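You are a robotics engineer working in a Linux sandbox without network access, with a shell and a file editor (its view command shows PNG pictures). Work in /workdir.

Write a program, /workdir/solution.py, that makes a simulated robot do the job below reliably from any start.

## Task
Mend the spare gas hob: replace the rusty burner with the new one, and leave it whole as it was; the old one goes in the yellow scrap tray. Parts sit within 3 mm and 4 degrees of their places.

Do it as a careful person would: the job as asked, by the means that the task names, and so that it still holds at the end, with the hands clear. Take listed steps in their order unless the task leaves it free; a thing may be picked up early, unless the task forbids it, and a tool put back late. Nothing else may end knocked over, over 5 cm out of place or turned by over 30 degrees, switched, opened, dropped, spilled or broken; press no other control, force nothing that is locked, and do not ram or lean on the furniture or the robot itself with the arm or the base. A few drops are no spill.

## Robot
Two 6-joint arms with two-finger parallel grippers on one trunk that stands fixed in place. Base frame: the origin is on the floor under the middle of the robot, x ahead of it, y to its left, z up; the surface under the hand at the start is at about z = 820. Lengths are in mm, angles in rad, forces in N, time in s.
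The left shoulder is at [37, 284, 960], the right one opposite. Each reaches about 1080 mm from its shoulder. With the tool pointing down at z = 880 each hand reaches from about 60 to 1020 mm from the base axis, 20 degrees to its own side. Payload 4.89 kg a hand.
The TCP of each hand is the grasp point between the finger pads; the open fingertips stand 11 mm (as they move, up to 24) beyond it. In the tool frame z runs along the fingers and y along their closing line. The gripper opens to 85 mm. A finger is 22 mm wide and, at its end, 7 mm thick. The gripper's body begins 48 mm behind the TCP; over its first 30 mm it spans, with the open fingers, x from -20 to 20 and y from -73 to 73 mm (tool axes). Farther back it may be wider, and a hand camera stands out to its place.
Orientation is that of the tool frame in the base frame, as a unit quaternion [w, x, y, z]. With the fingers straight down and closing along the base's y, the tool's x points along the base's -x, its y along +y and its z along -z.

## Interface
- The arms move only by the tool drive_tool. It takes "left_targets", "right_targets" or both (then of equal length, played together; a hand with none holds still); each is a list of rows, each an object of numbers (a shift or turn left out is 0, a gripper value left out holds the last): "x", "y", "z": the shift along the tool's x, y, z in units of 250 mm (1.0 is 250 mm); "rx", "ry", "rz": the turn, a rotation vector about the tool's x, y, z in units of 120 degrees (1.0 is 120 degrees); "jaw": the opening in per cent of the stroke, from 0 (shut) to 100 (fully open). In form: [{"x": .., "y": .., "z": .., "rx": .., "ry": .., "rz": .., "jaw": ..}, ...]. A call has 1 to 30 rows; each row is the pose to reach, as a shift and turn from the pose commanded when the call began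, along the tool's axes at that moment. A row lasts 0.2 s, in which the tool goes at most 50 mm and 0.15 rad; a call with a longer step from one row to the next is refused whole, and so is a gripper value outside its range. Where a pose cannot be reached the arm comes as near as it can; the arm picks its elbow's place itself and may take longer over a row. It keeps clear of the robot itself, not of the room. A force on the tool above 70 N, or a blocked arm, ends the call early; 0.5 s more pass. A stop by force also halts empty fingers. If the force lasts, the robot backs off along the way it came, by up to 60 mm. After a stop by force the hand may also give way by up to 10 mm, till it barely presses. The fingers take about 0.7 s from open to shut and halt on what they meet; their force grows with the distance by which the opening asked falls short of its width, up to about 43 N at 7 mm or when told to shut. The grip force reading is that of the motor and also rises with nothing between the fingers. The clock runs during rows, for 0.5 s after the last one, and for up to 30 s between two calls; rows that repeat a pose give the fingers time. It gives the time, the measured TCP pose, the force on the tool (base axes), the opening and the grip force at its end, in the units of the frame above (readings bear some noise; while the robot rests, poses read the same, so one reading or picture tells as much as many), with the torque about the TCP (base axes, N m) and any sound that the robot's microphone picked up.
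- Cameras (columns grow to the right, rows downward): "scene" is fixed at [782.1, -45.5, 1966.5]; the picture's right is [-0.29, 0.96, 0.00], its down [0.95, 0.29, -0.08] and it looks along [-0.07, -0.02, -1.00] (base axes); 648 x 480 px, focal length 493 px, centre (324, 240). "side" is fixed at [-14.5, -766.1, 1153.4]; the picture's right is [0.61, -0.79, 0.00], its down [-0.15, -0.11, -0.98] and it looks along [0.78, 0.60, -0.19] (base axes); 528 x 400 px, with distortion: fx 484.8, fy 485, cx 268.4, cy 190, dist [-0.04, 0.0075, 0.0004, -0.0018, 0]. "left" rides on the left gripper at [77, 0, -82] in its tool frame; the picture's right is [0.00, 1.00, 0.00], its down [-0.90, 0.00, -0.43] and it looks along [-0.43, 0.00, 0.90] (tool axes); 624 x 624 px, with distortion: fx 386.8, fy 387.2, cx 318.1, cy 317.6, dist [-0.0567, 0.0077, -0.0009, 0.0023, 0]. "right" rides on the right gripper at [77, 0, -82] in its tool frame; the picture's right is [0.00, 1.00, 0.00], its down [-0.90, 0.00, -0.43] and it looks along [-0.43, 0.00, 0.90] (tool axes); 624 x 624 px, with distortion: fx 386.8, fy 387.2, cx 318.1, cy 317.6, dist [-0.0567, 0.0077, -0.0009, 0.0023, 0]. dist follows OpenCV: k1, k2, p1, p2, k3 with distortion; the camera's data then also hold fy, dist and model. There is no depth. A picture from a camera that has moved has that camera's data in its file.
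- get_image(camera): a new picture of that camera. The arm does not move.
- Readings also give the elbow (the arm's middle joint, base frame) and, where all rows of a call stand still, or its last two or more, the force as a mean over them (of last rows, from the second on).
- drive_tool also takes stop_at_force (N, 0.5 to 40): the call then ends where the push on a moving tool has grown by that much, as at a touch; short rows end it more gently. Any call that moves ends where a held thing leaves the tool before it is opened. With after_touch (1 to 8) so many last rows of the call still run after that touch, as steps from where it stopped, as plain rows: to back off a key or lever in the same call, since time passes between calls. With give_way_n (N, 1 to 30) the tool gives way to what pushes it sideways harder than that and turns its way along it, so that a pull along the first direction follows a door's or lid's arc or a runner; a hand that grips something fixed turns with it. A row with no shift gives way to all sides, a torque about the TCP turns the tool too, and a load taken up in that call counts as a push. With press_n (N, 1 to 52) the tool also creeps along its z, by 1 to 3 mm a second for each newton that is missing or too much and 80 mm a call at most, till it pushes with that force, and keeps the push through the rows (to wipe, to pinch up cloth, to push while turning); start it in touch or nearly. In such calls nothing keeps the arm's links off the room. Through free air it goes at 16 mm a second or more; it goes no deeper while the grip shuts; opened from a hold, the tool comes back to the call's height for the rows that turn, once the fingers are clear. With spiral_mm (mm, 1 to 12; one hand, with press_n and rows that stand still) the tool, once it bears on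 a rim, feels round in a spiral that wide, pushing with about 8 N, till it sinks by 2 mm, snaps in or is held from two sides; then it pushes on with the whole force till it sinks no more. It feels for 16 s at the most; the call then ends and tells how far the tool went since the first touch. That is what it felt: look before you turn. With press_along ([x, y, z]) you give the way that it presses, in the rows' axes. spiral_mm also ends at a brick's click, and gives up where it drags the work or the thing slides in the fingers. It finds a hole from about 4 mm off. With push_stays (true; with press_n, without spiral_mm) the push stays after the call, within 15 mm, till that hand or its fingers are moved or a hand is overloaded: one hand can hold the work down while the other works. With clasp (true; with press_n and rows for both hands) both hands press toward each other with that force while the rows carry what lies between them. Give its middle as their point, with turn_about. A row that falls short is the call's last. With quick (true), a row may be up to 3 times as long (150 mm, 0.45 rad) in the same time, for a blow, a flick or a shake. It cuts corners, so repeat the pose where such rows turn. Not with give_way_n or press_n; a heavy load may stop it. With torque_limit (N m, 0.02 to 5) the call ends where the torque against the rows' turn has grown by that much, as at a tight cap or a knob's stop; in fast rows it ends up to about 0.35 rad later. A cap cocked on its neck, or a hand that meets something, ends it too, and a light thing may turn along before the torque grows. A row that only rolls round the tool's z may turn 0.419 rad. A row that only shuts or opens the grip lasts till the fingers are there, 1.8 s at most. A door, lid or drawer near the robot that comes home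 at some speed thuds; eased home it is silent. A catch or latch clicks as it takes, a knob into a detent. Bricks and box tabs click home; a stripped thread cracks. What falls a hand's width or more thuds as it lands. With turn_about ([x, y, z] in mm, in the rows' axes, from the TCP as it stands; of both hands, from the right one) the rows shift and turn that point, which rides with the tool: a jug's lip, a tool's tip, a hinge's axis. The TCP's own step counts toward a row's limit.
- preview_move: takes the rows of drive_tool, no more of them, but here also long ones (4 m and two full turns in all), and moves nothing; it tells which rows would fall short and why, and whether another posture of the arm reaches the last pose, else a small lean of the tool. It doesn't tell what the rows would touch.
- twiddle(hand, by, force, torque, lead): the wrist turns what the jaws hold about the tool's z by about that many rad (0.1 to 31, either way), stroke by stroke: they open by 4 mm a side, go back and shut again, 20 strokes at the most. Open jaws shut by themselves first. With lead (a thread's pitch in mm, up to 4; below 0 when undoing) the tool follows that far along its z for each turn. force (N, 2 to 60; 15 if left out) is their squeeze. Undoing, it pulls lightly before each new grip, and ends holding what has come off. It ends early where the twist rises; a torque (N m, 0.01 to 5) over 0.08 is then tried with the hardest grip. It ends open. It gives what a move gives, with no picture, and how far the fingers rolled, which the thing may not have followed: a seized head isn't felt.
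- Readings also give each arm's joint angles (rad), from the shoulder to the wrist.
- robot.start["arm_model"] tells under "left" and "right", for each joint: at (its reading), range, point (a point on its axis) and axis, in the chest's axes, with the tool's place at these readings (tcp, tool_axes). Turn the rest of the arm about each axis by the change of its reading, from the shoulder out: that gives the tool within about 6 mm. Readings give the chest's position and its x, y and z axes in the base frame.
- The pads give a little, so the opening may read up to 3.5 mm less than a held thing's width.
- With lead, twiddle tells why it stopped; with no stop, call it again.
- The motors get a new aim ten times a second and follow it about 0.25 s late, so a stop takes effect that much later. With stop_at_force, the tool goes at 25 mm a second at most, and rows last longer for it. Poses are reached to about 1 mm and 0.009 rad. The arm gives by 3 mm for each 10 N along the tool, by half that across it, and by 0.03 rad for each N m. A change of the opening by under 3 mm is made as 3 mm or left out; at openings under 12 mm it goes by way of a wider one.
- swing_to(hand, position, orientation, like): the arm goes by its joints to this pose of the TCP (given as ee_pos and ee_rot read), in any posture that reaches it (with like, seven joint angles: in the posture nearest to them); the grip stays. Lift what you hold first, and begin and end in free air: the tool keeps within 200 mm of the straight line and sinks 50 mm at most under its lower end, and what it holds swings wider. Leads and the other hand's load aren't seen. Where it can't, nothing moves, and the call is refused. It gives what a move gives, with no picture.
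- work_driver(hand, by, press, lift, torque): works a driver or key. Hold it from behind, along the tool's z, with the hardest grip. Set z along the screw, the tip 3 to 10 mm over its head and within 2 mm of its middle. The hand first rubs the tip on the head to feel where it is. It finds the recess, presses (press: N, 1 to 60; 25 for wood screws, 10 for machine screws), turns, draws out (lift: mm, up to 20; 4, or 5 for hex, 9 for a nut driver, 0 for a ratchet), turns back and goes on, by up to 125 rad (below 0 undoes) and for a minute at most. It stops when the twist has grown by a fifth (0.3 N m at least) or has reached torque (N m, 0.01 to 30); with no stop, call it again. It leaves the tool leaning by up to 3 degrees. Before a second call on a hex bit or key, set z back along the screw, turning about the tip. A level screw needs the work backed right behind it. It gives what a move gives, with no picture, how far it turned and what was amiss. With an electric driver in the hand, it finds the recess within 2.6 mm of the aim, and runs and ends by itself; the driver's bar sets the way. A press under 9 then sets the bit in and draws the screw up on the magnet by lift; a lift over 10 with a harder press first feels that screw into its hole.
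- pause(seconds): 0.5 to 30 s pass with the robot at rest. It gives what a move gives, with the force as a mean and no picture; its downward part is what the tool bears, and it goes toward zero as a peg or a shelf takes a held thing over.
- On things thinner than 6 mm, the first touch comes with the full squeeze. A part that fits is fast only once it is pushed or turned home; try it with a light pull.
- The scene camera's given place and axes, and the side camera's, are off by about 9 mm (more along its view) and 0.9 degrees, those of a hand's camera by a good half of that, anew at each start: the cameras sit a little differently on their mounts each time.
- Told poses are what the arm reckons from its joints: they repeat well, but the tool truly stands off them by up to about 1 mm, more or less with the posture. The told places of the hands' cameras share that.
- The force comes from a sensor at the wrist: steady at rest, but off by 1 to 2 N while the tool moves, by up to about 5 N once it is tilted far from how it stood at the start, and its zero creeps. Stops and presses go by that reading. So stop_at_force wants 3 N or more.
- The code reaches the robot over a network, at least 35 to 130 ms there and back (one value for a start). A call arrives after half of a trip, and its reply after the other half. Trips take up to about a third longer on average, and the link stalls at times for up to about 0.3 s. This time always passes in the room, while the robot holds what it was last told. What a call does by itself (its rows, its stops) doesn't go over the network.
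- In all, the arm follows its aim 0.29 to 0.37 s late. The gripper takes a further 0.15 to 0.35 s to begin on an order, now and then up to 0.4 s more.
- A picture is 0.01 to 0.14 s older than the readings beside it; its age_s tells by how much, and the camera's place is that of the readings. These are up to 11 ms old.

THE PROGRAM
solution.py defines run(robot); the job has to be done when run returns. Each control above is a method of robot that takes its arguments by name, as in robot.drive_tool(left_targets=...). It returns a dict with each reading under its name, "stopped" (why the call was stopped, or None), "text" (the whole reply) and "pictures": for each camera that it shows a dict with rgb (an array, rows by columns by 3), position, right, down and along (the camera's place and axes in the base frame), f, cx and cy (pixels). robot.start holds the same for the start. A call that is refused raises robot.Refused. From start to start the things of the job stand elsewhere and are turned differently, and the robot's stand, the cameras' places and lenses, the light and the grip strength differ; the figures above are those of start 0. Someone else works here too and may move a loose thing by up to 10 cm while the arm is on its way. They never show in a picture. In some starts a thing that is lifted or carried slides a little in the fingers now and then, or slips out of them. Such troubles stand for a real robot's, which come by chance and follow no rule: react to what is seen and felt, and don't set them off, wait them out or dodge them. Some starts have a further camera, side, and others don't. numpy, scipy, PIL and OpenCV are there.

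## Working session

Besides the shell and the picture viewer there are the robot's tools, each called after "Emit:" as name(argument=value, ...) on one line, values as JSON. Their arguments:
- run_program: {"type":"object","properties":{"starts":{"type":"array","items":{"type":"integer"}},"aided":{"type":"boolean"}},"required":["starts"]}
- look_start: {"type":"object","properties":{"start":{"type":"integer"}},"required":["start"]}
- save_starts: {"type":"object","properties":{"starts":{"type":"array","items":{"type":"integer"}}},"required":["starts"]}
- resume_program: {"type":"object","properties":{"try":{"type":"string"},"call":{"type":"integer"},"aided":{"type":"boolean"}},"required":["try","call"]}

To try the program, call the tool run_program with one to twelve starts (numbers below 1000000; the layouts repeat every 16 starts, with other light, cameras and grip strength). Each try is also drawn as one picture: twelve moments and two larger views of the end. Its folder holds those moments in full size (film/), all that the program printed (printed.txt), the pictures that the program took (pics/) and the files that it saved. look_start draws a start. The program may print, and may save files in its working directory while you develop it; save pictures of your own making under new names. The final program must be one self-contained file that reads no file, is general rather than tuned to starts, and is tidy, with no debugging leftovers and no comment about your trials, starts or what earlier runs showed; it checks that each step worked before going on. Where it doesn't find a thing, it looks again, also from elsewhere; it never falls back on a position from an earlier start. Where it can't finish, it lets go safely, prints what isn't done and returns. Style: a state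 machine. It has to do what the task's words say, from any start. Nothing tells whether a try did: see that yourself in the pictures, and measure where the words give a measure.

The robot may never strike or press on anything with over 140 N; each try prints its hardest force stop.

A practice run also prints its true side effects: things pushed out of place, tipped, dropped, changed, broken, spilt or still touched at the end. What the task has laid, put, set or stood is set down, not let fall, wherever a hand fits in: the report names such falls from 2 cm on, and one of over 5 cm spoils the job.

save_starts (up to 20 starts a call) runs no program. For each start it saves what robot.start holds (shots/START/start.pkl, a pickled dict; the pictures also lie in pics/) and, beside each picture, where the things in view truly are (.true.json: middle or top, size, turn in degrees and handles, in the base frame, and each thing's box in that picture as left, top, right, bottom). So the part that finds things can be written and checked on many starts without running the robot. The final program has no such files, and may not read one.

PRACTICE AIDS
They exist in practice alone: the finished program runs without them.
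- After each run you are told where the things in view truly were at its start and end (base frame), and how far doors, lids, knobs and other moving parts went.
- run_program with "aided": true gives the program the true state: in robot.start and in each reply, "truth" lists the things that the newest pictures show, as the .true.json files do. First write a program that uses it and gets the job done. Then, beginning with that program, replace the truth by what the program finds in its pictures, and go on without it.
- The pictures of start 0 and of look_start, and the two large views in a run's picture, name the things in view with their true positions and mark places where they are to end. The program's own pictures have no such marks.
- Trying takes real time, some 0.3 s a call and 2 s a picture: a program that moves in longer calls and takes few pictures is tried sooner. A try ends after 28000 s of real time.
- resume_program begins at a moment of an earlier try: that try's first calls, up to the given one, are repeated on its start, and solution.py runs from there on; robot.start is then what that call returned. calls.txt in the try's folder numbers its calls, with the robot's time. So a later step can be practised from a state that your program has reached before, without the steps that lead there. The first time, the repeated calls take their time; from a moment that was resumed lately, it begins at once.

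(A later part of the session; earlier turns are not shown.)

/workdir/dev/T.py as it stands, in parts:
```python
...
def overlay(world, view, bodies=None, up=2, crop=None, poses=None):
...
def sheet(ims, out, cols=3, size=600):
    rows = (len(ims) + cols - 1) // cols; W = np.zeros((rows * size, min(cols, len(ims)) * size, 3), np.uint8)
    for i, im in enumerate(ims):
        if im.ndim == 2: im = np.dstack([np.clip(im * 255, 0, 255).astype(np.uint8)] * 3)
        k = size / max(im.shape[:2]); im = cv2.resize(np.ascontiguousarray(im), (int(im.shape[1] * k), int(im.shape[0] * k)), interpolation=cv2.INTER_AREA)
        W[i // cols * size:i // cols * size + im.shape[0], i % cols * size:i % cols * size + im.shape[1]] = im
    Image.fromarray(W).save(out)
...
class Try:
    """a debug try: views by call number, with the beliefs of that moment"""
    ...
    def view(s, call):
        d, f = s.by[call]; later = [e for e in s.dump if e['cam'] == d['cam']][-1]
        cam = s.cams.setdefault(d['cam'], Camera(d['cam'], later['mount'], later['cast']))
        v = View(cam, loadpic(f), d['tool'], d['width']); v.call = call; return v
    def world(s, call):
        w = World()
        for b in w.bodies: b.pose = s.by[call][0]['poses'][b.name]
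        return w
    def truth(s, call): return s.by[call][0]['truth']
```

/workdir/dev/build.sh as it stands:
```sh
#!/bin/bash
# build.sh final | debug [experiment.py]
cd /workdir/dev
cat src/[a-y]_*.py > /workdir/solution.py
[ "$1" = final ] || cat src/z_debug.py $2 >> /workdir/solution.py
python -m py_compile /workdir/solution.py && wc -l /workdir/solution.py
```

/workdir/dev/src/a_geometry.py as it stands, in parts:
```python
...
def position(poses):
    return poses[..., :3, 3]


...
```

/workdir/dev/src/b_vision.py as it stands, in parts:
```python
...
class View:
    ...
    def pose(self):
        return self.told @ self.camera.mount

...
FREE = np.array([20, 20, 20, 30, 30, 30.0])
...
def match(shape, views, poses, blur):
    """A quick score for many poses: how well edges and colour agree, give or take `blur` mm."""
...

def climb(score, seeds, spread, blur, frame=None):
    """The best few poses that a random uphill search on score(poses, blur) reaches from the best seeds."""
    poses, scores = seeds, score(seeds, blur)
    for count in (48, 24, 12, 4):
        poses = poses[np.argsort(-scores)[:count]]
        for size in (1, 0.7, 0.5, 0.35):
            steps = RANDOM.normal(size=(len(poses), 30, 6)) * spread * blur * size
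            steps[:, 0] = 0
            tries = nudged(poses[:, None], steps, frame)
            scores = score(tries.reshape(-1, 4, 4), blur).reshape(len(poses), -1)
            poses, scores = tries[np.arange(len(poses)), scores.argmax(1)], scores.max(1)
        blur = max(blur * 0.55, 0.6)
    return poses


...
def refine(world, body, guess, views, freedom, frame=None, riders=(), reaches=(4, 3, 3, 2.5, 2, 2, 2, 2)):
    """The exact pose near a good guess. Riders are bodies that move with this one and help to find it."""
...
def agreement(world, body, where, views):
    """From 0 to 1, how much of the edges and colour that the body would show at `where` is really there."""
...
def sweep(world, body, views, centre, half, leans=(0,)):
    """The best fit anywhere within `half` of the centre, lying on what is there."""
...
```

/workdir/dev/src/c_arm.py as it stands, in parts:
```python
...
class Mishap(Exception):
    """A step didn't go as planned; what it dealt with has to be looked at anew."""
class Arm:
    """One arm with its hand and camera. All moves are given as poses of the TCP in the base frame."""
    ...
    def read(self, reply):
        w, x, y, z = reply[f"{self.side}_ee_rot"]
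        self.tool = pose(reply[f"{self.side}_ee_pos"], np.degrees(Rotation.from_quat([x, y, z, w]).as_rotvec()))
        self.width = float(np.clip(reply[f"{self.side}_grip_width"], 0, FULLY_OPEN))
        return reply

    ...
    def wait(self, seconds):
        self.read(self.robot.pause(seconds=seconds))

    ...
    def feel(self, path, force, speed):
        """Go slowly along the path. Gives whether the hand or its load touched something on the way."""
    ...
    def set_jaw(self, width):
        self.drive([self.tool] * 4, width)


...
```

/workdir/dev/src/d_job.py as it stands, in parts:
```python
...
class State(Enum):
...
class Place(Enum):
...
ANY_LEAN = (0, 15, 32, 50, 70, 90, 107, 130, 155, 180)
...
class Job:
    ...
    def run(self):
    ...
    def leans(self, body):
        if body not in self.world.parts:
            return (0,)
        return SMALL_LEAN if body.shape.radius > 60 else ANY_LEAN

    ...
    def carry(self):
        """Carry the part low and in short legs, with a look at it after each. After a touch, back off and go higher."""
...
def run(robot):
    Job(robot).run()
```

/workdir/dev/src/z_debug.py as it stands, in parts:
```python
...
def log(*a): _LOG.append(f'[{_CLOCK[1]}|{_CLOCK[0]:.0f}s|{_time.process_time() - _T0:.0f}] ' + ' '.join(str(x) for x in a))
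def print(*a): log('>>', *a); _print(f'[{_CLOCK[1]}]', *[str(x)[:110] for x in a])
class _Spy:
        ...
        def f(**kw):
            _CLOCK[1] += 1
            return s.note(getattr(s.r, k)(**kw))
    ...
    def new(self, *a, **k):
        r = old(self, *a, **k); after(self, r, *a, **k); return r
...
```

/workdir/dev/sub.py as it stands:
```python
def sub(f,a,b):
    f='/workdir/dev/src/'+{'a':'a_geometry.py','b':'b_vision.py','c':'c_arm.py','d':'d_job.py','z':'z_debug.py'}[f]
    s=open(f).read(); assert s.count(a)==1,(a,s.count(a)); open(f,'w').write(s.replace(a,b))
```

```bash
cd /workdir/dev; cat > e2.py <<'EOF'
DROP_P = {'rusty burner': 1, 'new burner': 1, 'pan support': 0, 'flame cap': 0, 'drip bowl': 0}
def EXPERIMENT(job):
    """practice only: let parts go in mid-carry, to test the recovery"""
    rng = np.random.default_rng(int(abs(job.robot.start['pictures']['scene']['position'][0]) * 1000) + 1)
    done = set(); st = dict(left=None); feel = Arm.feel; carry = Job.carry
    def new_carry(self):
        key = (self.part.name, self.place)
        st['left'] = None
        if key not in done and rng.random() < DROP_P[self.part.name]:
            st['left'] = rng.uniform(0.05, 1) * norm(position(self.plan.goal @ self.plan.grasp)[:2] - position(self.arm.tool)[:2])
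        done.add(key)
        try: return carry(self)
        finally: st['left'] = None
    def new_feel(arm, path, force, speed):
        if st['left'] is not None and len(path) > 1:
            d = np.cumsum(norm(np.diff(position(np.concatenate([[arm.tool], path]))[:, :2], axis=0), axis=1))
            if d[-1] > st['left']:
                feel(arm, path[:max(1, int(np.searchsorted(d, st['left'])))], force, speed); st['left'] = None
                arm.set_jaw(min(arm.width + 14, 85)); arm.wait(0.5); arm.set_jaw(0)
                raise Mishap(f'TEST DROP {job.part.name} at {position(inv(job.world.top) @ arm.tool @ job.held).round()}')
            st['left'] -= d[-1]
        return feel(arm, path, force, speed)
    Job.carry = new_carry; Arm.feel = new_feel
    job.run()
EOF
./build.sh debug e2.py
```

```text
1670 /workdir/solution.py
```

Emit:
run_program(starts=[34,35,36,37,38,39], aided=true)

```text
start 34: the program ran to its end; ended at 651 s after 361 calls; force stops 0; side effects: none; picture: runs/020_start34/film.png
truly, at the start (base frame, mm): new burner middle [741.0, 52.0, 848.0], turned 89.0 degrees; drip bowl middle [901.0, -150.0, 895.0], turned -90.0 degrees; flame cap middle [901.0, -150.0, 911.0], turned -90.0 degrees; pan support middle [901.0, -150.0, 915.0], turned -90.0 degrees; rusty burner middle [901.0, -150.0, 880.0], turned -90.0 degrees; yellow scrap tray top [791.0, -460.0, 824.0], turned -90.0 degrees; wooden block middle [776.0, 160.0, 832.0], turned -90.0 degrees; spare hob knob middle [752.0, -220.0, 860.0], turned to 0.0 degrees (shut 0.0, open 90.0); scrap tray middle [791.0, -460.0, 835.0], turned -90.0 degrees
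truly, at the end (base frame, mm): new burner middle [901.0, -150.0, 880.0], turned 169.0 degrees; drip bowl middle [901.0, -150.0, 895.0], turned -90.0 degrees; flame cap middle [901.0, -150.0, 911.0], turned -90.0 degrees; pan support middle [901.0, -150.0, 915.0], turned -90.0 degrees; rusty burner middle [791.0, -434.0, 854.0], turned -70.0 degrees; yellow scrap tray top [798.0, -460.0, 824.0], turned -93.0 degrees
truly, parts that move: spare hob knob turns from 0 (shut) to 90 (open) degrees: 0 at the start, 0 to 0 on the way, 0 at the end; top left dish cupboard drawer slides from 0 (shut) to 308 (open) mm: 0 at the start, 0 to 0 on the way, 0 at the end; top right dish cupboard drawer slides from 0 (shut) to 308 (open) mm: 0 at the start, 0 to 0 on the way, 0 at the end; right dish cupboard door turns from 0 (shut) to 108 (open) degrees: 0 at the start, 0 to 0 on the way, 0 at the end
[167] carry: TEST DROP rusty burner at [ -87. -243.   36.]
[208] carry: TEST DROP new burner at [-127.  183.   24.]
[361] The hob is whole again with the new burner, and the rusty one is in the scrap tray.
moves 9 cpu 60

start 35: the program ran to its end; ended at 898 s after 491 calls; force stops 0; side effects: none; picture: runs/020_start35/film.png
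truly, at the start (base frame, mm): new burner middle [773.0, 183.0, 854.0], turned -58.0 degrees; drip bowl middle [801.0, -50.0, 895.0], turned -90.0 degrees; flame cap middle [801.0, -50.0, 911.0], turned -90.0 degrees; pan support middle [801.0, -50.0, 915.0], turned -90.0 degrees; rusty burner middle [801.0, -50.0, 880.0], turned -90.0 degrees; yellow scrap tray top [691.0, -360.0, 824.0], turned -90.0 degrees; wooden block middle [773.0, 183.0, 832.0], turned -58.0 degrees; spare hob knob middle [652.0, -120.0, 860.0], turned to 0.0 degrees (shut 0.0, open 90.0); spare gas hob middle [801.0, -50.0, 857.0], turned -90.0 degrees; scrap tray middle [691.0, -360.0, 835.0], turned -90.0 degrees
truly, at the end (base frame, mm): new burner middle [801.0, -50.0, 880.0], turned -121.0 degrees; drip bowl middle [801.0, -50.0, 895.0], turned -92.0 degrees; flame cap middle [801.0, -50.0, 911.0], turned -90.0 degrees; pan support middle [800.0, -50.0, 915.0], turned -90.0 degrees; rusty burner middle [691.0, -361.0, 852.0], turned -153.0 degrees; yellow scrap tray top [691.0, -360.0, 824.0], turned -90.0 degrees; scrap tray middle [691.0, -360.0, 835.0], turned -90.0 degrees; spare hob knob middle [652.0, -120.0, 860.0], turned to 0.0 degrees (shut 0.0, open 90.0)
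truly, parts that move: spare hob knob turns from 0 (shut) to 90 (open) degrees: 0 at the start, 0 to 0 on the way, 0 at the end; top left dish cupboard drawer slides from 0 (shut) to 308 (open) mm: 0 at the start, 0 to 0 on the way, 0 at the end; top right dish cupboard drawer slides from 0 (shut) to 308 (open) mm: 0 at the start, 0 to 0 on the way, 0 at the end; right dish cupboard door turns from 0 (shut) to 108 (open) degrees: 0 at the start, 0 to 0 on the way, 0 at the end
[149] carry: TEST DROP rusty burner at [-12. -35.  41.]
[235] carry: TEST DROP new burner at [19. 95. 50.]
[305] approach: the new burner isn't seen where it was
[491] The hob is whole again with the new burner, and the rusty one is in the scrap tray.
moves 10 cpu 76

start 36: the program ran to its end; ended at 1484 s after 864 calls; force stops 0; side effects: none; picture: runs/020_start36/film.png
truly, at the start (base frame, mm): new burner middle [790.0, 173.0, 848.0], turned 107.0 degrees; drip bowl middle [801.0, -50.0, 895.0], turned -90.0 degrees; flame cap middle [801.0, -50.0, 911.0], turned -90.0 degrees; pan support middle [801.0, -50.0, 915.0], turned -90.0 degrees; rusty burner middle [801.0, -50.0, 880.0], turned -90.0 degrees; yellow scrap tray top [691.0, -360.0, 824.0], turned -90.0 degrees; wooden block middle [676.0, 260.0, 832.0], turned -90.0 degrees; spare hob knob middle [652.0, -120.0, 860.0], turned to 0.0 degrees (shut 0.0, open 90.0); scrap tray middle [691.0, -360.0, 835.0], turned -90.0 degrees
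truly, at the end (base frame, mm): new burner middle [858.0, 71.0, 923.0], turned -124.0 degrees; drip bowl middle [698.0, 43.0, 907.0], turned -89.0 degrees; flame cap middle [703.0, -141.0, 903.0], turned -90.0 degrees; pan support middle [665.0, -557.0, 840.0], turned -90.0 degrees; rusty burner middle [688.0, -376.0, 852.0], turned -162.0 degrees; yellow scrap tray top [689.0, -375.0, 824.0], turned -93.0 degrees; scrap tray middle [689.0, -375.0, 835.0], turned -93.0 degrees; wooden block middle [676.0, 260.0, 832.0], turned -90.0 degrees; spare hob knob middle [652.0, -120.0, 860.0], turned to 0.0 degrees (shut 0.0, open 90.0)
truly, parts that move: spare hob knob turns from 0 (shut) to 90 (open) degrees: 0 at the start, 0 to 0 on the way, 0 at the end; top left dish cupboard drawer slides from 0 (shut) to 308 (open) mm: 0 at the start, 0 to 0 on the way, 0 at the end; top right dish cupboard drawer slides from 0 (shut) to 308 (open) mm: 0 at the start, 0 to 0 on the way, 0 at the end; right dish cupboard door turns from 0 (shut) to 108 (open) degrees: 0 at the start, 0 to 0 on the way, 0 at the end
[165] carry: TEST DROP rusty burner at [ -77. -224.   16.]
[245] carry: TEST DROP new burner at [ 15. 171.  39.]
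[313] approach: the new burner isn't seen where it was
[383] grasp: the fingers closed to 24 mm on the new burner
[451] grasp: the fingers closed to 24 mm on the new burner
[515] approach: the new burner isn't seen where it was
[571] approach: the new burner isn't seen where it was
[657] carry: stopped in row 5 (left hand): the held thing left the tool; the commanded pose is now the measured one
[729] approach: the new burner isn't seen where it was
[795] grasp: the fingers closed to 24 mm on the new burner
[862] grasp: the fingers closed to 24 mm on the new burner
[864] Not done: the new burner isn't in its place on the hob.
[864] Not done: the drip bowl isn't in its place on the hob.
[864] Not done: the flame cap isn't in its place on the hob.
[864] Not done: the pan support isn't in its place on the hob.
moves 7 cpu 122

start 37: the program ran to its end; ended at 685 s after 368 calls; force stops 0; side effects: none; picture: runs/020_start37/film.png
truly, at the start (base frame, mm): new burner middle [779.0, 195.0, 854.0], turned -117.0 degrees; drip bowl middle [851.0, -150.0, 895.0], turned -90.0 degrees; flame cap middle [851.0, -150.0, 911.0], turned -90.0 degrees; pan support middle [851.0, -150.0, 915.0], turned -90.0 degrees; rusty burner middle [851.0, -150.0, 880.0], turned -90.0 degrees; yellow scrap tray top [741.0, -460.0, 824.0], turned -90.0 degrees; scrap tray middle [741.0, -460.0, 835.0], turned -90.0 degrees; spare hob knob middle [702.0, -220.0, 860.0], turned to 0.0 degrees (shut 0.0, open 90.0); gas hob leaflet middle [948.0, -553.0, 953.0], turned -90.0 degrees
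truly, at the end (base frame, mm): new burner middle [851.0, -150.0, 880.0], turned -166.0 degrees; drip bowl middle [851.0, -150.0, 895.0], turned -90.0 degrees; flame cap middle [851.0, -150.0, 911.0], turned -91.0 degrees; pan support middle [851.0, -149.0, 915.0], turned -89.0 degrees; rusty burner middle [755.0, -432.0, 852.0], turned -93.0 degrees; yellow scrap tray top [741.0, -460.0, 824.0], turned -90.0 degrees; spare hob knob middle [702.0, -220.0, 860.0], turned to 0.0 degrees (shut 0.0, open 90.0); scrap tray middle [741.0, -460.0, 835.0], turned -90.0 degrees
truly, parts that move: spare hob knob turns from 0 (shut) to 90 (open) degrees: 0 at the start, 0 to 0 on the way, 0 at the end; top left dish cupboard drawer slides from 0 (shut) to 308 (open) mm: 0 at the start, 0 to 0 on the way, 0 at the end; top right dish cupboard drawer slides from 0 (shut) to 308 (open) mm: 0 at the start, 0 to 0 on the way, 0 at the end; right dish cupboard door turns from 0 (shut) to 108 (open) degrees: 0 at the start, 0 to 0 on the way, 0 at the end
[168] carry: TEST DROP rusty burner at [ -95. -271.   -6.]
[212] carry: TEST DROP new burner at [ 39. 107.  41.]
[368] The hob is whole again with the new burner, and the rusty one is in the scrap tray.
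moves 9 cpu 61

start 38: the program ran to its end; ended at 731 s after 416 calls; force stops 0; side effects: none; picture: runs/020_start38/film.png
truly, at the start (base frame, mm): new burner middle [868.0, 185.0, 848.0], turned -127.0 degrees; drip bowl middle [801.0, -50.0, 895.0], turned -90.0 degrees; flame cap middle [801.0, -50.0, 911.0], turned -90.0 degrees; pan support middle [801.0, -50.0, 915.0], turned -90.0 degrees; rusty burner middle [801.0, -50.0, 880.0], turned -90.0 degrees; yellow scrap tray top [691.0, -360.0, 824.0], turned -90.0 degrees; scrap tray middle [691.0, -360.0, 835.0], turned -90.0 degrees; wooden block middle [676.0, 260.0, 832.0], turned -90.0 degrees; spare hob knob middle [652.0, -120.0, 860.0], turned to 0.0 degrees (shut 0.0, open 90.0); gas hob leaflet middle [887.0, -435.0, 953.0], turned -92.0 degrees
truly, at the end (base frame, mm): new burner middle [801.0, -50.0, 880.0], turned -148.0 degrees; drip bowl middle [800.0, -50.0, 895.0], turned -88.0 degrees; flame cap middle [801.0, -50.0, 911.0], turned -87.0 degrees; pan support middle [800.0, -50.0, 915.0], turned -89.0 degrees; rusty burner middle [705.0, -341.0, 852.0], turned -158.0 degrees; yellow scrap tray top [691.0, -360.0, 824.0], turned -90.0 degrees; scrap tray middle [691.0, -360.0, 835.0], turned -90.0 degrees; wooden block middle [676.0, 260.0, 832.0], turned -90.0 degrees; spare hob knob middle [652.0, -120.0, 860.0], turned to 0.0 degrees (shut 0.0, open 90.0)
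truly, parts that move: spare hob knob turns from 0 (shut) to 90 (open) degrees: 0 at the start, 0 to 0 on the way, 0 at the end; top left dish cupboard drawer slides from 0 (shut) to 308 (open) mm: 0 at the start, 0 to 0 on the way, 0 at the end; top right dish cupboard drawer slides from 0 (shut) to 308 (open) mm: 0 at the start, 0 to 0 on the way, 0 at the end; right dish cupboard door turns from 0 (shut) to 108 (open) degrees: 0 at the start, 0 to 0 on the way, 0 at the end
[161] carry: TEST DROP rusty burner at [-15. -44.  41.]
[208] carry: stopped in row 14 (right hand): the held thing left the tool; the commanded pose is now the measured on
[248] carry: TEST DROP new burner at [52. 83. 41.]
[416] The hob is whole again with the new burner, and the rusty one is in the scrap tray.
moves 10 cpu 58

start 39: the program ran to its end; ended at 707 s after 403 calls; force stops 0; side effects: none; picture: runs/020_start39/film.png
truly, at the start (base frame, mm): new burner middle [736.0, 168.0, 854.0], turned -94.0 degrees; drip bowl middle [801.0, -50.0, 895.0], turned -90.0 degrees; flame cap middle [801.0, -50.0, 911.0], turned -90.0 degrees; pan support middle [801.0, -50.0, 915.0], turned -90.0 degrees; rusty burner middle [801.0, -50.0, 880.0], turned -90.0 degrees; yellow scrap tray top [691.0, -360.0, 824.0], turned -90.0 degrees; wooden block middle [736.0, 168.0, 832.0], turned -94.0 degrees; spare hob knob middle [652.0, -120.0, 860.0], turned to 0.0 degrees (shut 0.0, open 90.0); scrap tray middle [691.0, -360.0, 835.0], turned -90.0 degrees; spare gas hob middle [801.0, -50.0, 857.0], turned -90.0 degrees; gas hob leaflet middle [883.0, -435.0, 953.0], turned -88.0 degrees
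truly, at the end (base frame, mm): new burner middle [801.0, -50.0, 880.0], turned -6.0 degrees; drip bowl middle [801.0, -50.0, 895.0], turned -89.0 degrees; flame cap middle [801.0, -49.0, 911.0], turned -90.0 degrees; pan support middle [801.0, -51.0, 915.0], turned -90.0 degrees; rusty burner middle [690.0, -360.0, 852.0], turned -172.0 degrees; yellow scrap tray top [691.0, -360.0, 824.0], turned -90.0 degrees; scrap tray middle [691.0, -360.0, 835.0], turned -90.0 degrees; spare hob knob middle [652.0, -120.0, 860.0], turned to 0.0 degrees (shut 0.0, open 90.0)
truly, parts that move: spare hob knob turns from 0 (shut) to 90 (open) degrees: 0 at the start, 0 to 0 on the way, 0 at the end; top left dish cupboard drawer slides from 0 (shut) to 308 (open) mm: 0 at the start, 0 to 0 on the way, 0 at the end; top right dish cupboard drawer slides from 0 (shut) to 308 (open) mm: 0 at the start, 0 to 0 on the way, 0 at the end; right dish cupboard door turns from 0 (shut) to 108 (open) degrees: 0 at the start, 0 to 0 on the way, 0 at the end
[156] carry: TEST DROP rusty burner at [ -49. -139.   66.]
[236] carry: TEST DROP new burner at [-53. 181.  32.]
[403] The hob is whole again with the new burner, and the rusty one is in the scrap tray.
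moves 10 cpu 59
```

```bash
cd /workdir/dev; for s in 34 35 36 37 38 39; do echo == $s; grep -E ">>|TASK|located (rusty|new)|load (rusty|new).*tilt [0-9][0-9]" ../runs/020_start$s/log.txt | awk '/TEST DROP/{p=1} p' | grep -vE "TASK (drip|flame|pan)" | sed 's/  */ /g; s/|[0-9]*s|[0-9]*//; s/ hd [-0-9.]*//g; s/ tyaw.*//' | cut -c1-140 | head -34; done
```

```text
== 34
[167] >> carry: TEST DROP rusty burner at [ -87. -243. 36.]
[175] located rusty bur [ 790.8 -433.7 854. ] tilt 31.6 | err [-0.2 0.3 0. ] ttilt 31
[194] located new burne [740.6 52.8 848.8] tilt 0.1 | err [-0.4 0.8 0.8] ttilt 0
[194] TASK new burner -> SEAT right cost 1.7 depth 17 open 75 goal [ 0. 0. -14.4] tilt 0 [ 26. 4. -3. -36.] [9. 5. 1. 6.]
[208] >> carry: TEST DROP new burner at [-127. 183. 24.]
[217] located new burne [775.4 30.1 850.3] tilt 31.1 | err [-0.6 0.1 0.3] ttilt 31
[223] TASK new burner -> SEAT right cost 4.5 depth 17 open 75 goal [ -0. 0. -14.4] tilt 0 [ 18. 9. 15. -87.] [ 9. 15. 2. 6.]
[235] load new burne [776.1 29.5 936.5] tilt 31.7 | err [ 0.1 -0.5 0.5] ttilt 32
[238] load new burne [852.1 -18.8 943.2] tilt 21.9 | err [0.1 0.2 0.2] ttilt 22
[241] load new burne [881.4 -96.9 937.3] tilt 9.7 | err [0.4 0.1 0.3] ttilt 10
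[262] located new burne [ 900.4 -149.5 880.8] tilt 0.1 | err [-0.6 0.5 0.8] ttilt 0
[360] located rusty bur [ 791.1 -433.7 854.1] tilt 31.3 | err [0.1 0.3 0.1] ttilt 31
[361] >> The hob is whole again with the new burner, and the rusty one is in the scrap tray.
== 35
[149] >> carry: TEST DROP rusty burner at [-12. -35. 41.]
[158] located rusty bur [789.3 -77.6 892.6] tilt 19.0 | err [-1.7 -0.6 0.6] ttilt 19
[177] TASK rusty burner -> TRAY right cost 2.5 depth 17 open 75 goal [-109.2 -310.2 -42.9] tilt 0 [17. -1. -4. 45.] [-8. 15. 2. 7.]
[188] load rusty bur [789. -76.8 932.8] tilt 19.0 | err [-1. 0.2 0.8] ttilt 19
[191] load rusty bur [ 750.6 -183.3 938. ] tilt 12.6 | err [-0.4 -0.3 0. ] ttilt 13
[210] located rusty bur [ 690. -361.1 852. ] tilt 0.1 | err [-1. -0.1 -0. ] ttilt 0
[218] located new burne [771.9 183.1 855.2] tilt 0.2 | err [-1.1 0.1 1.2] ttilt 0
[218] TASK new burner -> SEAT left cost 1.6 depth 17 open 75 goal [ -0. -0. -14.4] tilt 0 [-9. 4. 3. 34.] [-24. 5. -0. -6.]
[235] >> carry: TEST DROP new burner at [19. 95. 50.]
[295] located new burne [865.7 38.2 912.2] tilt 26.4 | err [ 10.7 -0.8 -12.8] ttilt 32
[301] TASK new burner -> SEAT right cost 3.4 depth 17 open 75 goal [ 0. 0. -14.4] tilt 0 [ 27. 15. -22. -18.] [ 17. -0. -0. -32.]
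[305] >> approach: the new burner isn't seen where it was
[351] located new burne [854.1 39.2 924.9] tilt 32.1 | err [-0.9 0.2 -0.1] ttilt 32
[351] TASK new burner -> SEAT left cost 12.0 depth 5 open 75 goal [ -0. -0. -14.4] tilt 0 [-16. 8. -1. 12.] [-19. 37. -16. -21.]
[363] load new burne [854.8 39.1 938.1] tilt 31.9 | err [-0.2 -0.9 0.1] ttilt 32
[380] located new burne [799.3 -50.5 880.8] tilt 0.1 | err [-1.7 -0.5 0.8] ttilt 0
[489] located rusty bur [ 690. -361. 852.2] tilt 0.1 | err [-1. -0. 0.2] ttilt 0
[491] >> The hob is whole again with the new burner, and the rusty one is in the scrap tray.
== 36
[165] >> carry: TEST DROP rusty burner at [ -77. -224. 16.]
[173] located rusty bur [ 717.5 -266.2 849.7] tilt 31.4 | err [ 0.5 0.8 -0.3] ttilt 31
[186] TASK rusty burner -> TRAY right cost 4.0 depth 17 open 75 goal [-111.1 -325.6 -42.6] tilt 0 [-4. 10. 14. 73.] [ -9. -15. 2. -6.]
[201] load rusty bur [ 716.8 -266.5 888.5] tilt 31.5 | err [0.8 1.5 0.5] ttilt 31
[204] load rusty bur [ 705.5 -313.6 892.6] tilt 20.6 | err [0.5 1.4 0.6] ttilt 20
[218] located rusty bur [ 688.4 -374.8 852.3] tilt 0.0 | err [0.4 1.2 0.3] ttilt 0
[227] located new burne [790.7 174.6 848.7] tilt 0.1 | err [0.7 1.6 0.7] ttilt 0
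[227] TASK new burner -> SEAT left cost 1.4 depth 17 open 75 goal [ 0. 0. -14.4] tilt 0 [-9. 5. 1. 11.] [-23. 5. -0. -6.]
[245] >> carry: TEST DROP new burner at [ 15. 171. 39.]
[303] located new burne [814.1 248.6 847.7] tilt 34.3 | err [ 1.1 1.6 -0.3] ttilt 180
[309] TASK new burner -> SEAT left cost 3.9 depth 17 open 75 goal [ -0. 0. -14.4] tilt 0 [-8. 37. 14. -1.] [-23. 5. -0. -7.]
[313] >> approach: the new burner isn't seen where it was
[372] located new burne [813.7 248.3 866.1] tilt 0.6 | err [ 0.7 1.3 18.1] ttilt 180
[372] TASK new burner -> SEAT left cost 1.1 depth 17 open 75 goal [ 0. 0. -14.4] tilt 0 [-3. 6. -0. -0.] [-23. 5. -0. -7.]
[383] >> grasp: the fingers closed to 24 mm on the new burner
[441] located new burne [814.2 249.4 865.6] tilt 1.6 | err [ 0.2 2.4 17.6] ttilt 180
[441] TASK new burner -> SEAT left cost 1.6 depth 17 open 75 goal [ 0. 0. -14.4] tilt 0 [-3. 6. 2. 30.] [-23. 5. -1. -7.]
[451] >> grasp: the fingers closed to 24 mm on the new burner
[512] located new burne [814. 250.3 863.3] tilt 5.2 | err [ 1. 2.3 15.3] ttilt 180
[512] TASK new burner -> SEAT left cost 2.0 depth 17 open 75 goal [ 0. 0. -14.4] tilt 0 [ -0. 7. -7. -32.] [-23. 5. -1. -7.]
[515] >> approach: the new burner isn't seen where it was
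[567] located new burne [851.2 316.8 848.9] tilt 35.2 | err [0.2 1.8 0.9] ttilt 180
[567] TASK new burner -> SEAT left cost 4.0 depth 17 open 75 goal [ 0. 0. -14.4] tilt 0 [-1. 39. 11. -2.] [-23. 5. -1. -6.]
[571] >> approach: the new burner isn't seen where it was
[629] located new burne [851.2 316.8 848.4] tilt 33.8 | err [0.2 1.8 0.4] ttilt 180
[629] TASK new burner -> SEAT left cost 3.8 depth 17 open 75 goal [ 0. 0. -14.4] tilt 0 [-2. 37. 12. -2.] [-23. 5. -0. -6.]
[649] load new burne [850.7 318.3 851.9] tilt 33.9 | err [ -3.3 -10.7 3.9] ttilt 180
[653] load new burne [864.7 197.8 891.2] tilt 23.7 | err [ -5.3 -10.2 4.2] ttilt 172
[656] load new burne [875.5 79.4 937.2] tilt 13.1 | err [-6.5 -9.6 6.2] ttilt 162
[657] >> carry: stopped in row 5 (left hand): the held thing left the tool; the commanded pose is now the measured one
[719] located new burne [873. 58.1 923.7] tilt 33.7 | err [1. 2.1 0.7] ttilt 180
[725] TASK new burner -> SEAT right cost 3.4 depth 17 open 75 goal [ -0. -0. -14.4] tilt 0 [ 27. 29. -17. 3.] [ 17. -0. 0. -32.]
[729] >> approach: the new burner isn't seen where it was
[787] located new burne [872.7 57.4 941.3] tilt 1.2 | err [ 0.7 1.4 18.3] ttilt 180
== 37
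[168] >> carry: TEST DROP rusty burner at [ -95. -271. -6.]
[176] located rusty bur [ 755.4 -433. 852.6] tilt 0.3 | err [ 0.4 -1. 0.6] ttilt 0
[191] located new burne [780.6 194.6 854.4] tilt 0.4 | err [ 1.6 -0.4 0.4] ttilt 0
[191] TASK new burner -> SEAT left cost 4.6 depth 17 open 75 goal [ 0. 0. -14.4] tilt 0 [-6. 25. -3. -5.] [-28. 25. -1. -2.]
[212] >> carry: TEST DROP new burner at [ 39. 107. 41.]
[223] located new burne [891.2 -43.8 923.4] tilt 0.1 | err [1.2 0.2 0.4] ttilt 0
[230] TASK new burner -> SEAT right cost 3.1 depth 17 open 75 goal [ 0. 0. -14.4] tilt 0 [16. 15. 1. 4.] [ 12. 14. -7. -26.]
[257] located new burne [ 851.5 -151.1 880.8] tilt 0.1 | err [ 0.5 -1.1 0.8] ttilt 0
[367] located rusty bur [ 755.7 -433. 852.5] tilt 0.3 | err [ 0.7 -1. 0.5] ttilt 0
[368] >> The hob is whole again with the new burner, and the rusty one is in the scrap tray.
== 38
[161] >> carry: TEST DROP rusty burner at [-15. -44. 41.]
[170] located rusty bur [792.2 -78.5 879.8] tilt 0.4 | err [ 0.2 0.5 -0.2] ttilt 0
[189] TASK rusty burner -> TRAY right cost 1.2 depth 17 open 75 goal [-109.4 -310.1 -43.5] tilt 0 [15. 0. 0. 62.] [-7. 0. 0. 7.]
[208] >> carry: stopped in row 14 (right hand): the held thing left the tool; the commanded pose is now the measured one
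[216] located rusty bur [ 705.5 -340.8 851.5] tilt 0.1 | err [ 0.5 0.2 -0.5] ttilt 0
[231] located new burne [868.9 186.1 847.9] tilt 0.1 | err [ 0.9 1.1 -0.1] ttilt 0
[231] TASK new burner -> SEAT left cost 1.1 depth 17 open 75 goal [ 0. -0. -14.4] tilt 0 [-7. 5. 0. 2.] [-23. 5. -1. -7.]
[248] >> carry: TEST DROP new burner at [52. 83. 41.]
[259] located new burne [853.6 33.5 923.2] tilt 0.1 | err [0.6 0.5 0.2] ttilt 0
[265] TASK new burner -> SEAT left cost 1.5 depth 17 open 75 goal [ 0. 0. -14.4] tilt 0 [-17. 5. -0. -3.] [-23. 5. -1. -7.]
[297] located new burne [801.7 -49.5 880. ] tilt 0.1 | err [ 0.7 1.5 -0. ] ttilt 0
[414] located rusty bur [ 705.5 -340.7 851.7] tilt 0.0 | err [ 0.5 0.3 -0.3] ttilt 0
[416] >> The hob is whole again with the new burner, and the rusty one is in the scrap tray.
== 39
[156] >> carry: TEST DROP rusty burner at [ -49. -139. 66.]
[164] located rusty bur [ 720.2 -167.4 926.7] tilt 36.8 | err [ 0.2 0.6 -0.3] ttilt 37
[178] TASK rusty burner -> TRAY right cost 3.2 depth 17 open 75 goal [-109.8 -309.8 -42.7] tilt 0 [ 23. -1. -37. -0.] [-7. 0. 0. 7.]
[193] load rusty bur [ 719.8 -167.2 950. ] tilt 35.8 | err [ 0.8 0.8 -1. ] ttilt 36
[196] load rusty bur [ 703.7 -267.8 955.7] tilt 17.3 | err [ 0.7 0.2 -0.3] ttilt 18
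[211] located rusty bur [ 690.9 -359.5 851.5] tilt 0.1 | err [ 0.9 0.5 -0.5] ttilt 0
[219] located new burne [736.7 168.9 853.6] tilt 0.3 | err [ 0.7 0.9 -0.4] ttilt 0
[219] TASK new burner -> SEAT left cost 1.7 depth 17 open 75 goal [ 0. 0. -14.4] tilt 0 [-10. 5. -0. -2.] [-24. 4. 3. 39.]
[236] >> carry: TEST DROP new burner at [-53. 181. 32.]
[244] located new burne [748.6 130. 872.2] tilt 7.0 | err [ 0.6 1. -0.8] ttilt 7
[250] TASK new burner -> SEAT left cost 2.5 depth 17 open 75 goal [ -0. 0. -14.4] tilt 0 [-14. 2. 3. -54.] [-24. 4. 3. 39.]
[287] located new burne [801.6 -48.4 880. ] tilt 0.1 | err [0.6 1.6 0. ] ttilt 0
[401] located rusty bur [ 690.7 -359.5 851.8] tilt 0.1 | err [ 0.7 0.5 -0.2] ttilt 0
[403] >> The hob is whole again with the new burner, and the rusty one is in the scrap tray.
```

```bash
cd /workdir/dev; awk -F'[][|]' '$2>=245 && $2<=305' ../runs/020_start36/log.txt | grep -v "track gas" | sed 's/  */ /g' | cut -c1-120;  awk -F'[][|]' '$2>=235 && $2<=296' ../runs/020_start35/log.txt | grep -v "track gas" | sed 's/  */ /g' | cut -c1-120; cat > v1.py <<'EOF'
from T import *
ims=[]
t=Try('020_start36'); cs=[c for c in t.by if 245<c<300 and 'new burner' in t.truth(c) and t.by[c][0]['cam']!='scene']
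print(cs)
for c in cs[:4]:
    w=t.world(c); tr=t.truth(c)['new burner']; w.new.pose=pose(np.array(tr['centre'])+(0,0,.6),(180,0,0))
    v=t.view(c); ims.append(overlay(w,v,[w.new],up=3,crop=(position(w.new.pose),60))); print(c,agreement(w,w.new,w.new.pose,[v]))
t=Try('020_start35'); cs=[c for c in t.by if 235<c<300 and 'new burner' in t.truth(c) and t.by[c][0]['cam']!='scene']
P=t.world(354 if 354 in t.by else min(c for c in t.by if c>351)).new.pose
for c in cs[:4]:
    w=t.world(c); w.new.pose=P
    v=t.view(c); ims.append(overlay(w,v,[w.new],up=3,crop=(position(w.new.pose),60))); print(c,agreement(w,w.new,w.new.pose,[v]),v.camera.cast)
sheet(ims,'v.png',4,330)
EOF
python v1.py
```

```text
[245|439s|34] >> carry: TEST DROP new burner at [ 15. 171. 39.]
[253|452s|35] fit new burne n1 v[250, 253] 0.05 [819.4 132. 897.5] tilt 3.0
[253|452s|35] fit new burne n1500 v[250, 253] 0.11 [791. 142.3 839.2] tilt 24.7
[260|462s|36] fit new burne n34560 v[257, 260] 0.34 [812.8 249.1 852.5] tilt 34.2
[267|474s|37] fit new burne n1 v[264, 267] 0.32 [814.1 248.6 847.7] tilt 34.3
[267|474s|37] fit new burne n1500 v[264, 267] 0.32 [813.6 248.9 848.5] tilt 33.1
[269|478s|38] fit new burne n6864 v[269] 0.50 [814.5 250.5 859.3] tilt 0.2
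[276|489s|38] fit new burne n1 v[273, 276] 0.30 [813.4 248.7 856.5] tilt 15.4
[276|489s|39] fit new burne n1500 v[273, 276] 0.29 [814.3 248.2 847.1] tilt 35.2
[283|499s|40] fit new burne n31740 v[280, 283] 0.31 [811.3 249.4 858.7] tilt 21.4
[290|510s|40] fit new burne n1 v[287, 290] 0.29 [811.8 248.2 857.7] tilt 21.2
[290|510s|41] fit new burne n1500 v[287, 290] 0.32 [813.8 248.6 847.8] tilt 34.9
[296|520s|42] fit new burne n31740 v[293, 296] 0.38 [815.2 248.6 846.9] tilt 34.5
[303|531s|42] fit new burne n1 v[300, 303] 0.25 [815.7 248.9 845.4] tilt 34.8
[303|531s|43] fit new burne n1500 v[300, 303] 0.31 [813.7 248.5 848.2] tilt 33.8
[303|531s|43] located new burne [814.1 248.6 847.7] tilt 34.3 hd -33.1 | err [ 1.1 1.6 -0.3] ttilt 180 tyaw -4.0
[235|432s|34] >> carry: TEST DROP new burner at [19. 95. 50.]
[244|446s|35] fit new burne n1 v[241, 244] 0.16 [826.7 41.2 941.8] tilt 6.3
[244|446s|36] fit new burne n1500 v[241, 244] 0.27 [859.7 38.2 920.2] tilt 12.8
[251|457s|37] fit new burne n34560 v[248, 251] 0.34 [861.7 37.8 914.2] tilt 14.8
[258|468s|38] fit new burne n1 v[255, 258] 0.34 [865.9 37.9 911.9] tilt 26.3
[258|468s|38] fit new burne n1500 v[255, 258] 0.34 [865.7 38.2 912.2] tilt 26.4
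[261|474s|39] fit new burne n6864 v[261] 0.23 [771.7 -65. 905.8] tilt 0.3
[267|485s|39] fit new burne n1 v[264, 267] 0.20 [773.4 -64.2 897.3] tilt 6.4
[267|485s|40] fit new burne n1500 v[264, 267] 0.22 [773.9 -66.5 886.3] tilt 54.0
[274|500s|41] fit new burne n31740 v[271, 274] 0.33 [867.2 33.3 908.5] tilt 28.3
[281|511s|42] fit new burne n1 v[278, 281] 0.31 [866.3 33.6 908.7] tilt 26.5
[281|511s|42] fit new burne n1500 v[278, 281] 0.34 [864.7 38.6 913.4] tilt 25.9
[288|526s|44] fit new burne n31740 v[285, 288] 0.24 [816.5 -63.7 864.8] tilt 38.6
[295|537s|44] fit new burne n1 v[292, 295] 0.25 [825.6 -59.8 854. ] tilt 44.4
[295|537s|45] fit new burne n1500 v[292, 295] 0.27 [806.2 -38.2 868.8] tilt 46.3
[295|537s|45] located new burne [865.7 38.2 912.2] tilt 26.4 hd -9.0 | err [ 10.7 -0.8 -12.8] ttilt 32 tyaw 7.0
[250, 253, 257, 260, 264, 267, 273, 276, 280, 283, 287, 290, 293, 296]
250 0.3522244459199344
253 0.3166849389705881
257 0.3448188852946005
260 0.5174471301620978
241 0.6293807946853341 [ 0.04 -0.  ]
244 0.6703512727502277 [ 0.04 -0.  ]
248 0.5858079371950589 [ 0.04 -0.  ]
251 0.6039931496383131 [ 0.04 -0.  ]
```

View /workdir/dev/v.png

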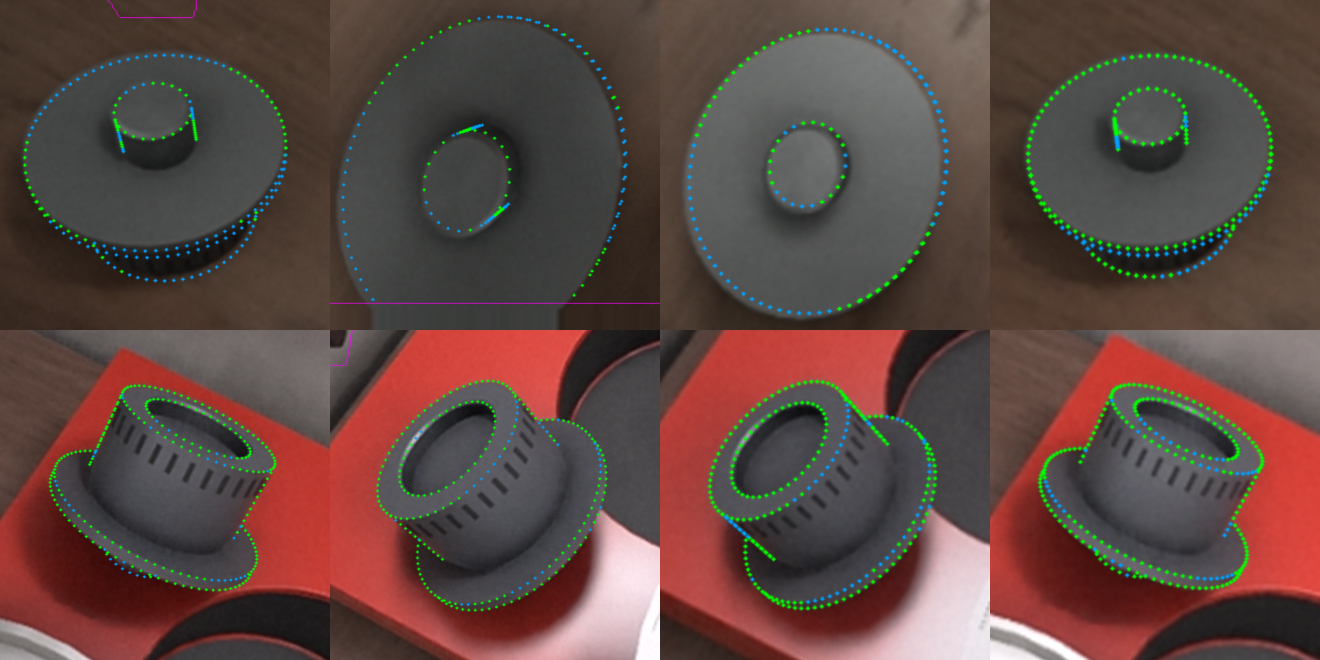

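```bash
cd /workdir/dev; cat > s1.py <<'EOF'
from T import *
import T
def cases():
    t=Try('020_start36'); w=t.world(264); w.new.pose=None
    vs=[t.view(c) for c in (264,267)]; P=refine(w,w.new,pose((813,247,848.6),(180,0,0)),vs,FREE)
    for cs,ctr,half in (((264,267),(814,248),24),((257,260),(815,130),125),((280,283),(850,300),120),((273,276),(814,250),24)):
        yield 'flip',t,cs,P,ctr,half
    t=Try('020_start35'); P=t.world(min(c for c in t.by if c>351)).new.pose
    for cs,ctr,half in (((248,251),(820,45),125),((255,258),(862,38),24),((271,274),(850,100),120),((278,281),(867,33),24)):
        yield 'tilt',t,cs,P,ctr,half
if __name__=='__main__':
  for name,t,cs,P,ctr,half in cases():
    w=t.world(cs[0]); b=w.new; b.pose=None; vs=[t.view(c) for c in cs]
    keep={}
    def spy(world, body, seeds, views, freedom, blur): keep['s']=seeds; keep['b']=blur; return T._bf0(world, body, seeds, views, freedom, blur)
    if not hasattr(T,'_bf0'): T._bf0=T.best_fit
    T.best_fit=spy
    t0=time.time(); f=T.sweep(w,b,vs,ctr,half,ANY_LEAN); S=keep['s']; bl=keep['b']
    d=norm(position(S)-position(P),axis=1); a=np.degrees(np.arccos(np.clip(S[:,:3,2]@P[:3,2],-1,1)))
    near=np.argsort(d+a*0.6)[:4]; sc=match(b.shape,vs,S,bl); rank=(sc[None]>sc[near][:,None]).sum(1)
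    print(name,cs,f'found {f.score:.2f} true {agreement(w,b,refine(w,b,P,vs,FREE),vs):.2f} n {len(S)} best {sc.max():.2f} match@true',[round(float(match(b.shape,vs,P[None],x)[0]),2) for x in (bl,3,1.7,0.9)],'@found',[round(float(match(b.shape,vs,f.pose[None],x)[0]),2) for x in (bl,3,1.7,0.9)],'near d',d[near].round(),'a',a[near].round(),'dz',(position(S)[near,2]-P[2,3]).round(),'rank',rank,f'{time.time()-t0:.1f}s')
EOF
python s1.py
```

```text
flip (264, 267) found 0.73 true 0.72 n 3800 best 2.13 match@true [2.25, 2.3, 2.22, 2.1] @found [2.31, 2.35, 2.26, 2.15] near d [ 4.  8.  9. 11.] a [1. 1. 1. 1.] dz [-1. -1. -1. -1.] rank [  0  79  41 219] 1.1s
flip (257, 260) found 0.81 true 0.81 n 87552 best 2.10 match@true [2.08, 2.08, 2.01, 1.81] @found [2.31, 2.31, 2.24, 2.06] near d [ 3.  7. 11. 13.] a [1. 1. 1. 1.] dz [-1. -1. -1. -1.] rank [  6  28 654 558] 3.9s
flip (280, 283) found 0.74 true 0.73 n 80408 best 2.01 match@true [2.28, 2.31, 2.21, 2.03] @found [2.28, 2.28, 2.18, 2.02] near d [ 5.  6. 11. 11.] a [1. 1. 1. 1.] dz [-1. -1. -1. -1.] rank [  0   1 182  88] 3.7s
flip (273, 276) found 0.71 true 0.72 n 3800 best 2.16 match@true [2.34, 2.32, 2.25, 2.03] @found [2.37, 2.35, 2.28, 2.1] near d [ 3.  8. 10. 12.] a [1. 1. 1. 1.] dz [-1. -1. -1. -1.] rank [  0  39 102 436] 1.1s
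tilt (248, 251) found 0.36 true 0.63 n 87552 best 1.95 match@true [1.88, 1.91, 1.81, 1.68] @found [2.12, 1.7, 1.43, 1.21] near d [ 3.  8. 10.  3.] a [ 0.  0.  0. 13.] dz [-0. -0. -0.  0.] rank [  8  68 201 232] 4.1s
tilt (255, 258) found 0.31 true 0.70 n 3800 best 2.17 match@true [1.82, 1.94, 1.89, 1.81] @found [2.2, 1.91, 1.69, 1.38] near d [7. 8. 9. 9.] a [0. 0. 0. 0.] dz [-3. -3. -3. -3.] rank [  7 151  82 200] 1.2s
tilt (271, 274) found 0.64 true 0.63 n 80408 best 1.91 match@true [1.83, 1.89, 1.82, 1.65] @found [1.89, 1.96, 1.91, 1.76] near d [ 5.  7.  9. 10.] a [0. 0. 0. 0.] dz [-2. -2. -2. -2.] rank [ 30  12 374 406] 3.9s
tilt (278, 281) found 0.31 true 0.72 n 3800 best 2.14 match@true [1.93, 2.08, 2.03, 1.95] @found [2.21, 1.83, 1.63, 1.33] near d [ 2.  9.  2. 10.] a [ 0.  0. 14.  0.] dz [-2. -2. -1. -2.] rank [ 16  67 111  47] 1.3s
```

```bash
cd /workdir/dev; cat > p7.py <<'EOF'
from sub import sub
sub('b', '''def climb(score, seeds, spread, blur, frame=None):
    """The best few poses that a random uphill search on score(poses, blur) reaches from the best seeds."""
    poses, scores = seeds, score(seeds, blur)
    for count in (48, 24, 12, 4):
        poses = poses[np.argsort(-scores)[:count]]
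''', '''def distinct(poses, scores, count, apart):
    """The best poses, without those whose place and axis are nearly those of a better one."""
    poses, chosen = poses[np.argsort(-scores)[:40 * count]], []
    marks = np.concatenate([position(poses), 40 * poses[:, :3, 2]], 1)
    open_ones = np.ones(len(poses), bool)
    while open_ones.any() and len(chosen) < count:
        chosen.append(open_ones.argmax())
        open_ones &= norm(marks - marks[chosen[-1]], axis=1) > apart
    return poses[chosen]


def climb(score, seeds, spread, blur, frame=None):
    """The best few poses that a random uphill search on score(poses, blur) reaches from the best seeds."""
    poses = seeds
    for count in (64, 32, 12, 5):
        poses = distinct(poses, score(poses, blur), count, blur)
''')
sub('b', '''            poses, scores = tries[np.arange(len(poses)), scores.argmax(1)], scores.max(1)
''', '''            poses = tries[np.arange(len(poses)), scores.argmax(1)]
''')
sub('d', 'body.shape.radius > 60 else', 'body.shape.radius > 100 else')
EOF
python p7.py; python s1.py | cut -c1-60; python s1.py | cut -c1-60
```

```text
flip (264, 267) found 0.73 true 0.72 n 3800 best 2.13 match@
flip (257, 260) found 0.80 true 0.81 n 87552 best 2.08 match
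flip (280, 283) found 0.72 true 0.71 n 80408 best 2.08 match
flip (273, 276) found 0.73 true 0.72 n 3800 best 2.16 match@
tilt (248, 251) found 0.64 true 0.65 n 87552 best 2.01 match
tilt (255, 258) found 0.71 true 0.70 n 3800 best 2.13 match@
tilt (271, 274) found 0.60 true 0.62 n 80408 best 1.84 match
tilt (278, 281) found 0.68 true 0.68 n 3800 best 2.00 match@
flip (264, 267) found 0.73 true 0.72 n 3800 best 2.13 match@
flip (257, 260) found 0.80 true 0.81 n 87552 best 2.08 match
flip (280, 283) found 0.72 true 0.71 n 80408 best 2.08 match
flip (273, 276) found 0.73 true 0.72 n 3800 best 2.16 match@
tilt (248, 251) found 0.64 true 0.65 n 87552 best 2.01 match
tilt (255, 258) found 0.71 true 0.70 n 3800 best 2.13 match@
tilt (271, 274) found 0.60 true 0.62 n 80408 best 1.84 match
tilt (278, 281) found 0.68 true 0.68 n 3800 best 2.00 match@
```

```bash
cd /workdir/dev; cat > mkresume.py <<'EOF'
"""mkresume.py try call part arm [extra.py]: an experiment that goes on from a try with its beliefs, in RECOVER"""
from T import *
name, call, part, arm = sys.argv[1], int(sys.argv[2]), sys.argv[3], sys.argv[4]
t = Try(name); c = min(k for k in t.by if k >= call); d = t.by[c][0]
cams = {n: [e for e in t.dump if e['cam'] == n][-1] for n in ('left', 'right', 'scene')}
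turn = float([l for l in open(t.dir + '/log.txt') if 'seat_turn' in l][0].split()[-1])
s = f'''
def EXPERIMENT(job):
    w = job.world
    poses = { {k: None if v is None else v.tolist() for k, v in d['poses'].items()} }
    for b in w.bodies: b.pose = None if poses[b.name] is None else np.array(poses[b.name])
    w.support.seat_turn = {turn}; log('seat_turn', {turn})
    for cam, (m, c) in zip((job.left.camera, job.right.camera, job.scene), {[(cams[n]['mount'].tolist(), cams[n]['cast'].tolist()) for n in ('left', 'right', 'scene')]}):
        cam.mount, cam.cast = np.array(m), np.array(c)
    job.arm = job.{arm}; job.part = w.{part}; job.moves[w.new, Place.SEAT] += 1
    job.survey = lambda: State.RECOVER
    if 'SETUP' in globals(): SETUP(job)
    job.run()
'''
open('er.py', 'w').write(s + (open(sys.argv[5]).read() if len(sys.argv) > 5 else ''))
os.system('./build.sh debug er.py')
EOF
python mkresume.py 020_start36 246 new left; sed -n 243,249p ../runs/020_start36/calls.txt | cut -c1-150
```

```text
1669 /workdir/solution.py
243 435.6 s drive_tool
244 436.8 s pause
245 439.1 s drive_tool
246 441.2 s pause
247 443.0 s drive_tool
248 445.4 s drive_tool
249 446.5 s pause
```

Emit:
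resume_program(try="020_start36", call=246, aided=true)

```text
start 36: the program ran to its end; ended at 963 s after 271 calls; force stops 0; side effects: none; picture: runs/021_start36/film.png
truly, at the start (base frame, mm): new burner middle [790.0, 173.0, 848.0], turned 107.0 degrees; drip bowl middle [801.0, -50.0, 895.0], turned -90.0 degrees; flame cap middle [801.0, -50.0, 911.0], turned -90.0 degrees; pan support middle [801.0, -50.0, 915.0], turned -90.0 degrees; rusty burner middle [801.0, -50.0, 880.0], turned -90.0 degrees; yellow scrap tray top [691.0, -360.0, 824.0], turned -90.0 degrees; wooden block middle [676.0, 260.0, 832.0], turned -90.0 degrees; spare hob knob middle [652.0, -120.0, 860.0], turned to 0.0 degrees (shut 0.0, open 90.0); scrap tray middle [691.0, -360.0, 835.0], turned -90.0 degrees
truly, at the end (base frame, mm): new burner middle [802.0, -50.0, 880.0], turned 68.0 degrees; drip bowl middle [801.0, -50.0, 895.0], turned -88.0 degrees; flame cap middle [801.0, -49.0, 911.0], turned -90.0 degrees; pan support middle [801.0, -51.0, 915.0], turned -90.0 degrees; rusty burner middle [688.0, -376.0, 852.0], turned -162.0 degrees; yellow scrap tray top [689.0, -375.0, 824.0], turned -93.0 degrees; scrap tray middle [689.0, -375.0, 835.0], turned -93.0 degrees; wooden block middle [676.0, 260.0, 832.0], turned -90.0 degrees; spare hob knob middle [652.0, -120.0, 860.0], turned to 0.0 degrees (shut 0.0, open 90.0)
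truly, parts that move: spare hob knob turns from 0 (shut) to 90 (open) degrees: 0 at the start, 0 to 0 on the way, 0 at the end; top left dish cupboard drawer slides from 0 (shut) to 308 (open) mm: 0 at the start, 0 to 0 on the way, 0 at the end; top right dish cupboard drawer slides from 0 (shut) to 308 (open) mm: 0 at the start, 0 to 0 on the way, 0 at the end; right dish cupboard door turns from 0 (shut) to 108 (open) degrees: 0 at the start, 0 to 0 on the way, 0 at the end
[87] approach: the left arm has no free way
[271] The hob is whole again with the new burner, and the rusty one is in the scrap tray.
moves 7 cpu 64
```

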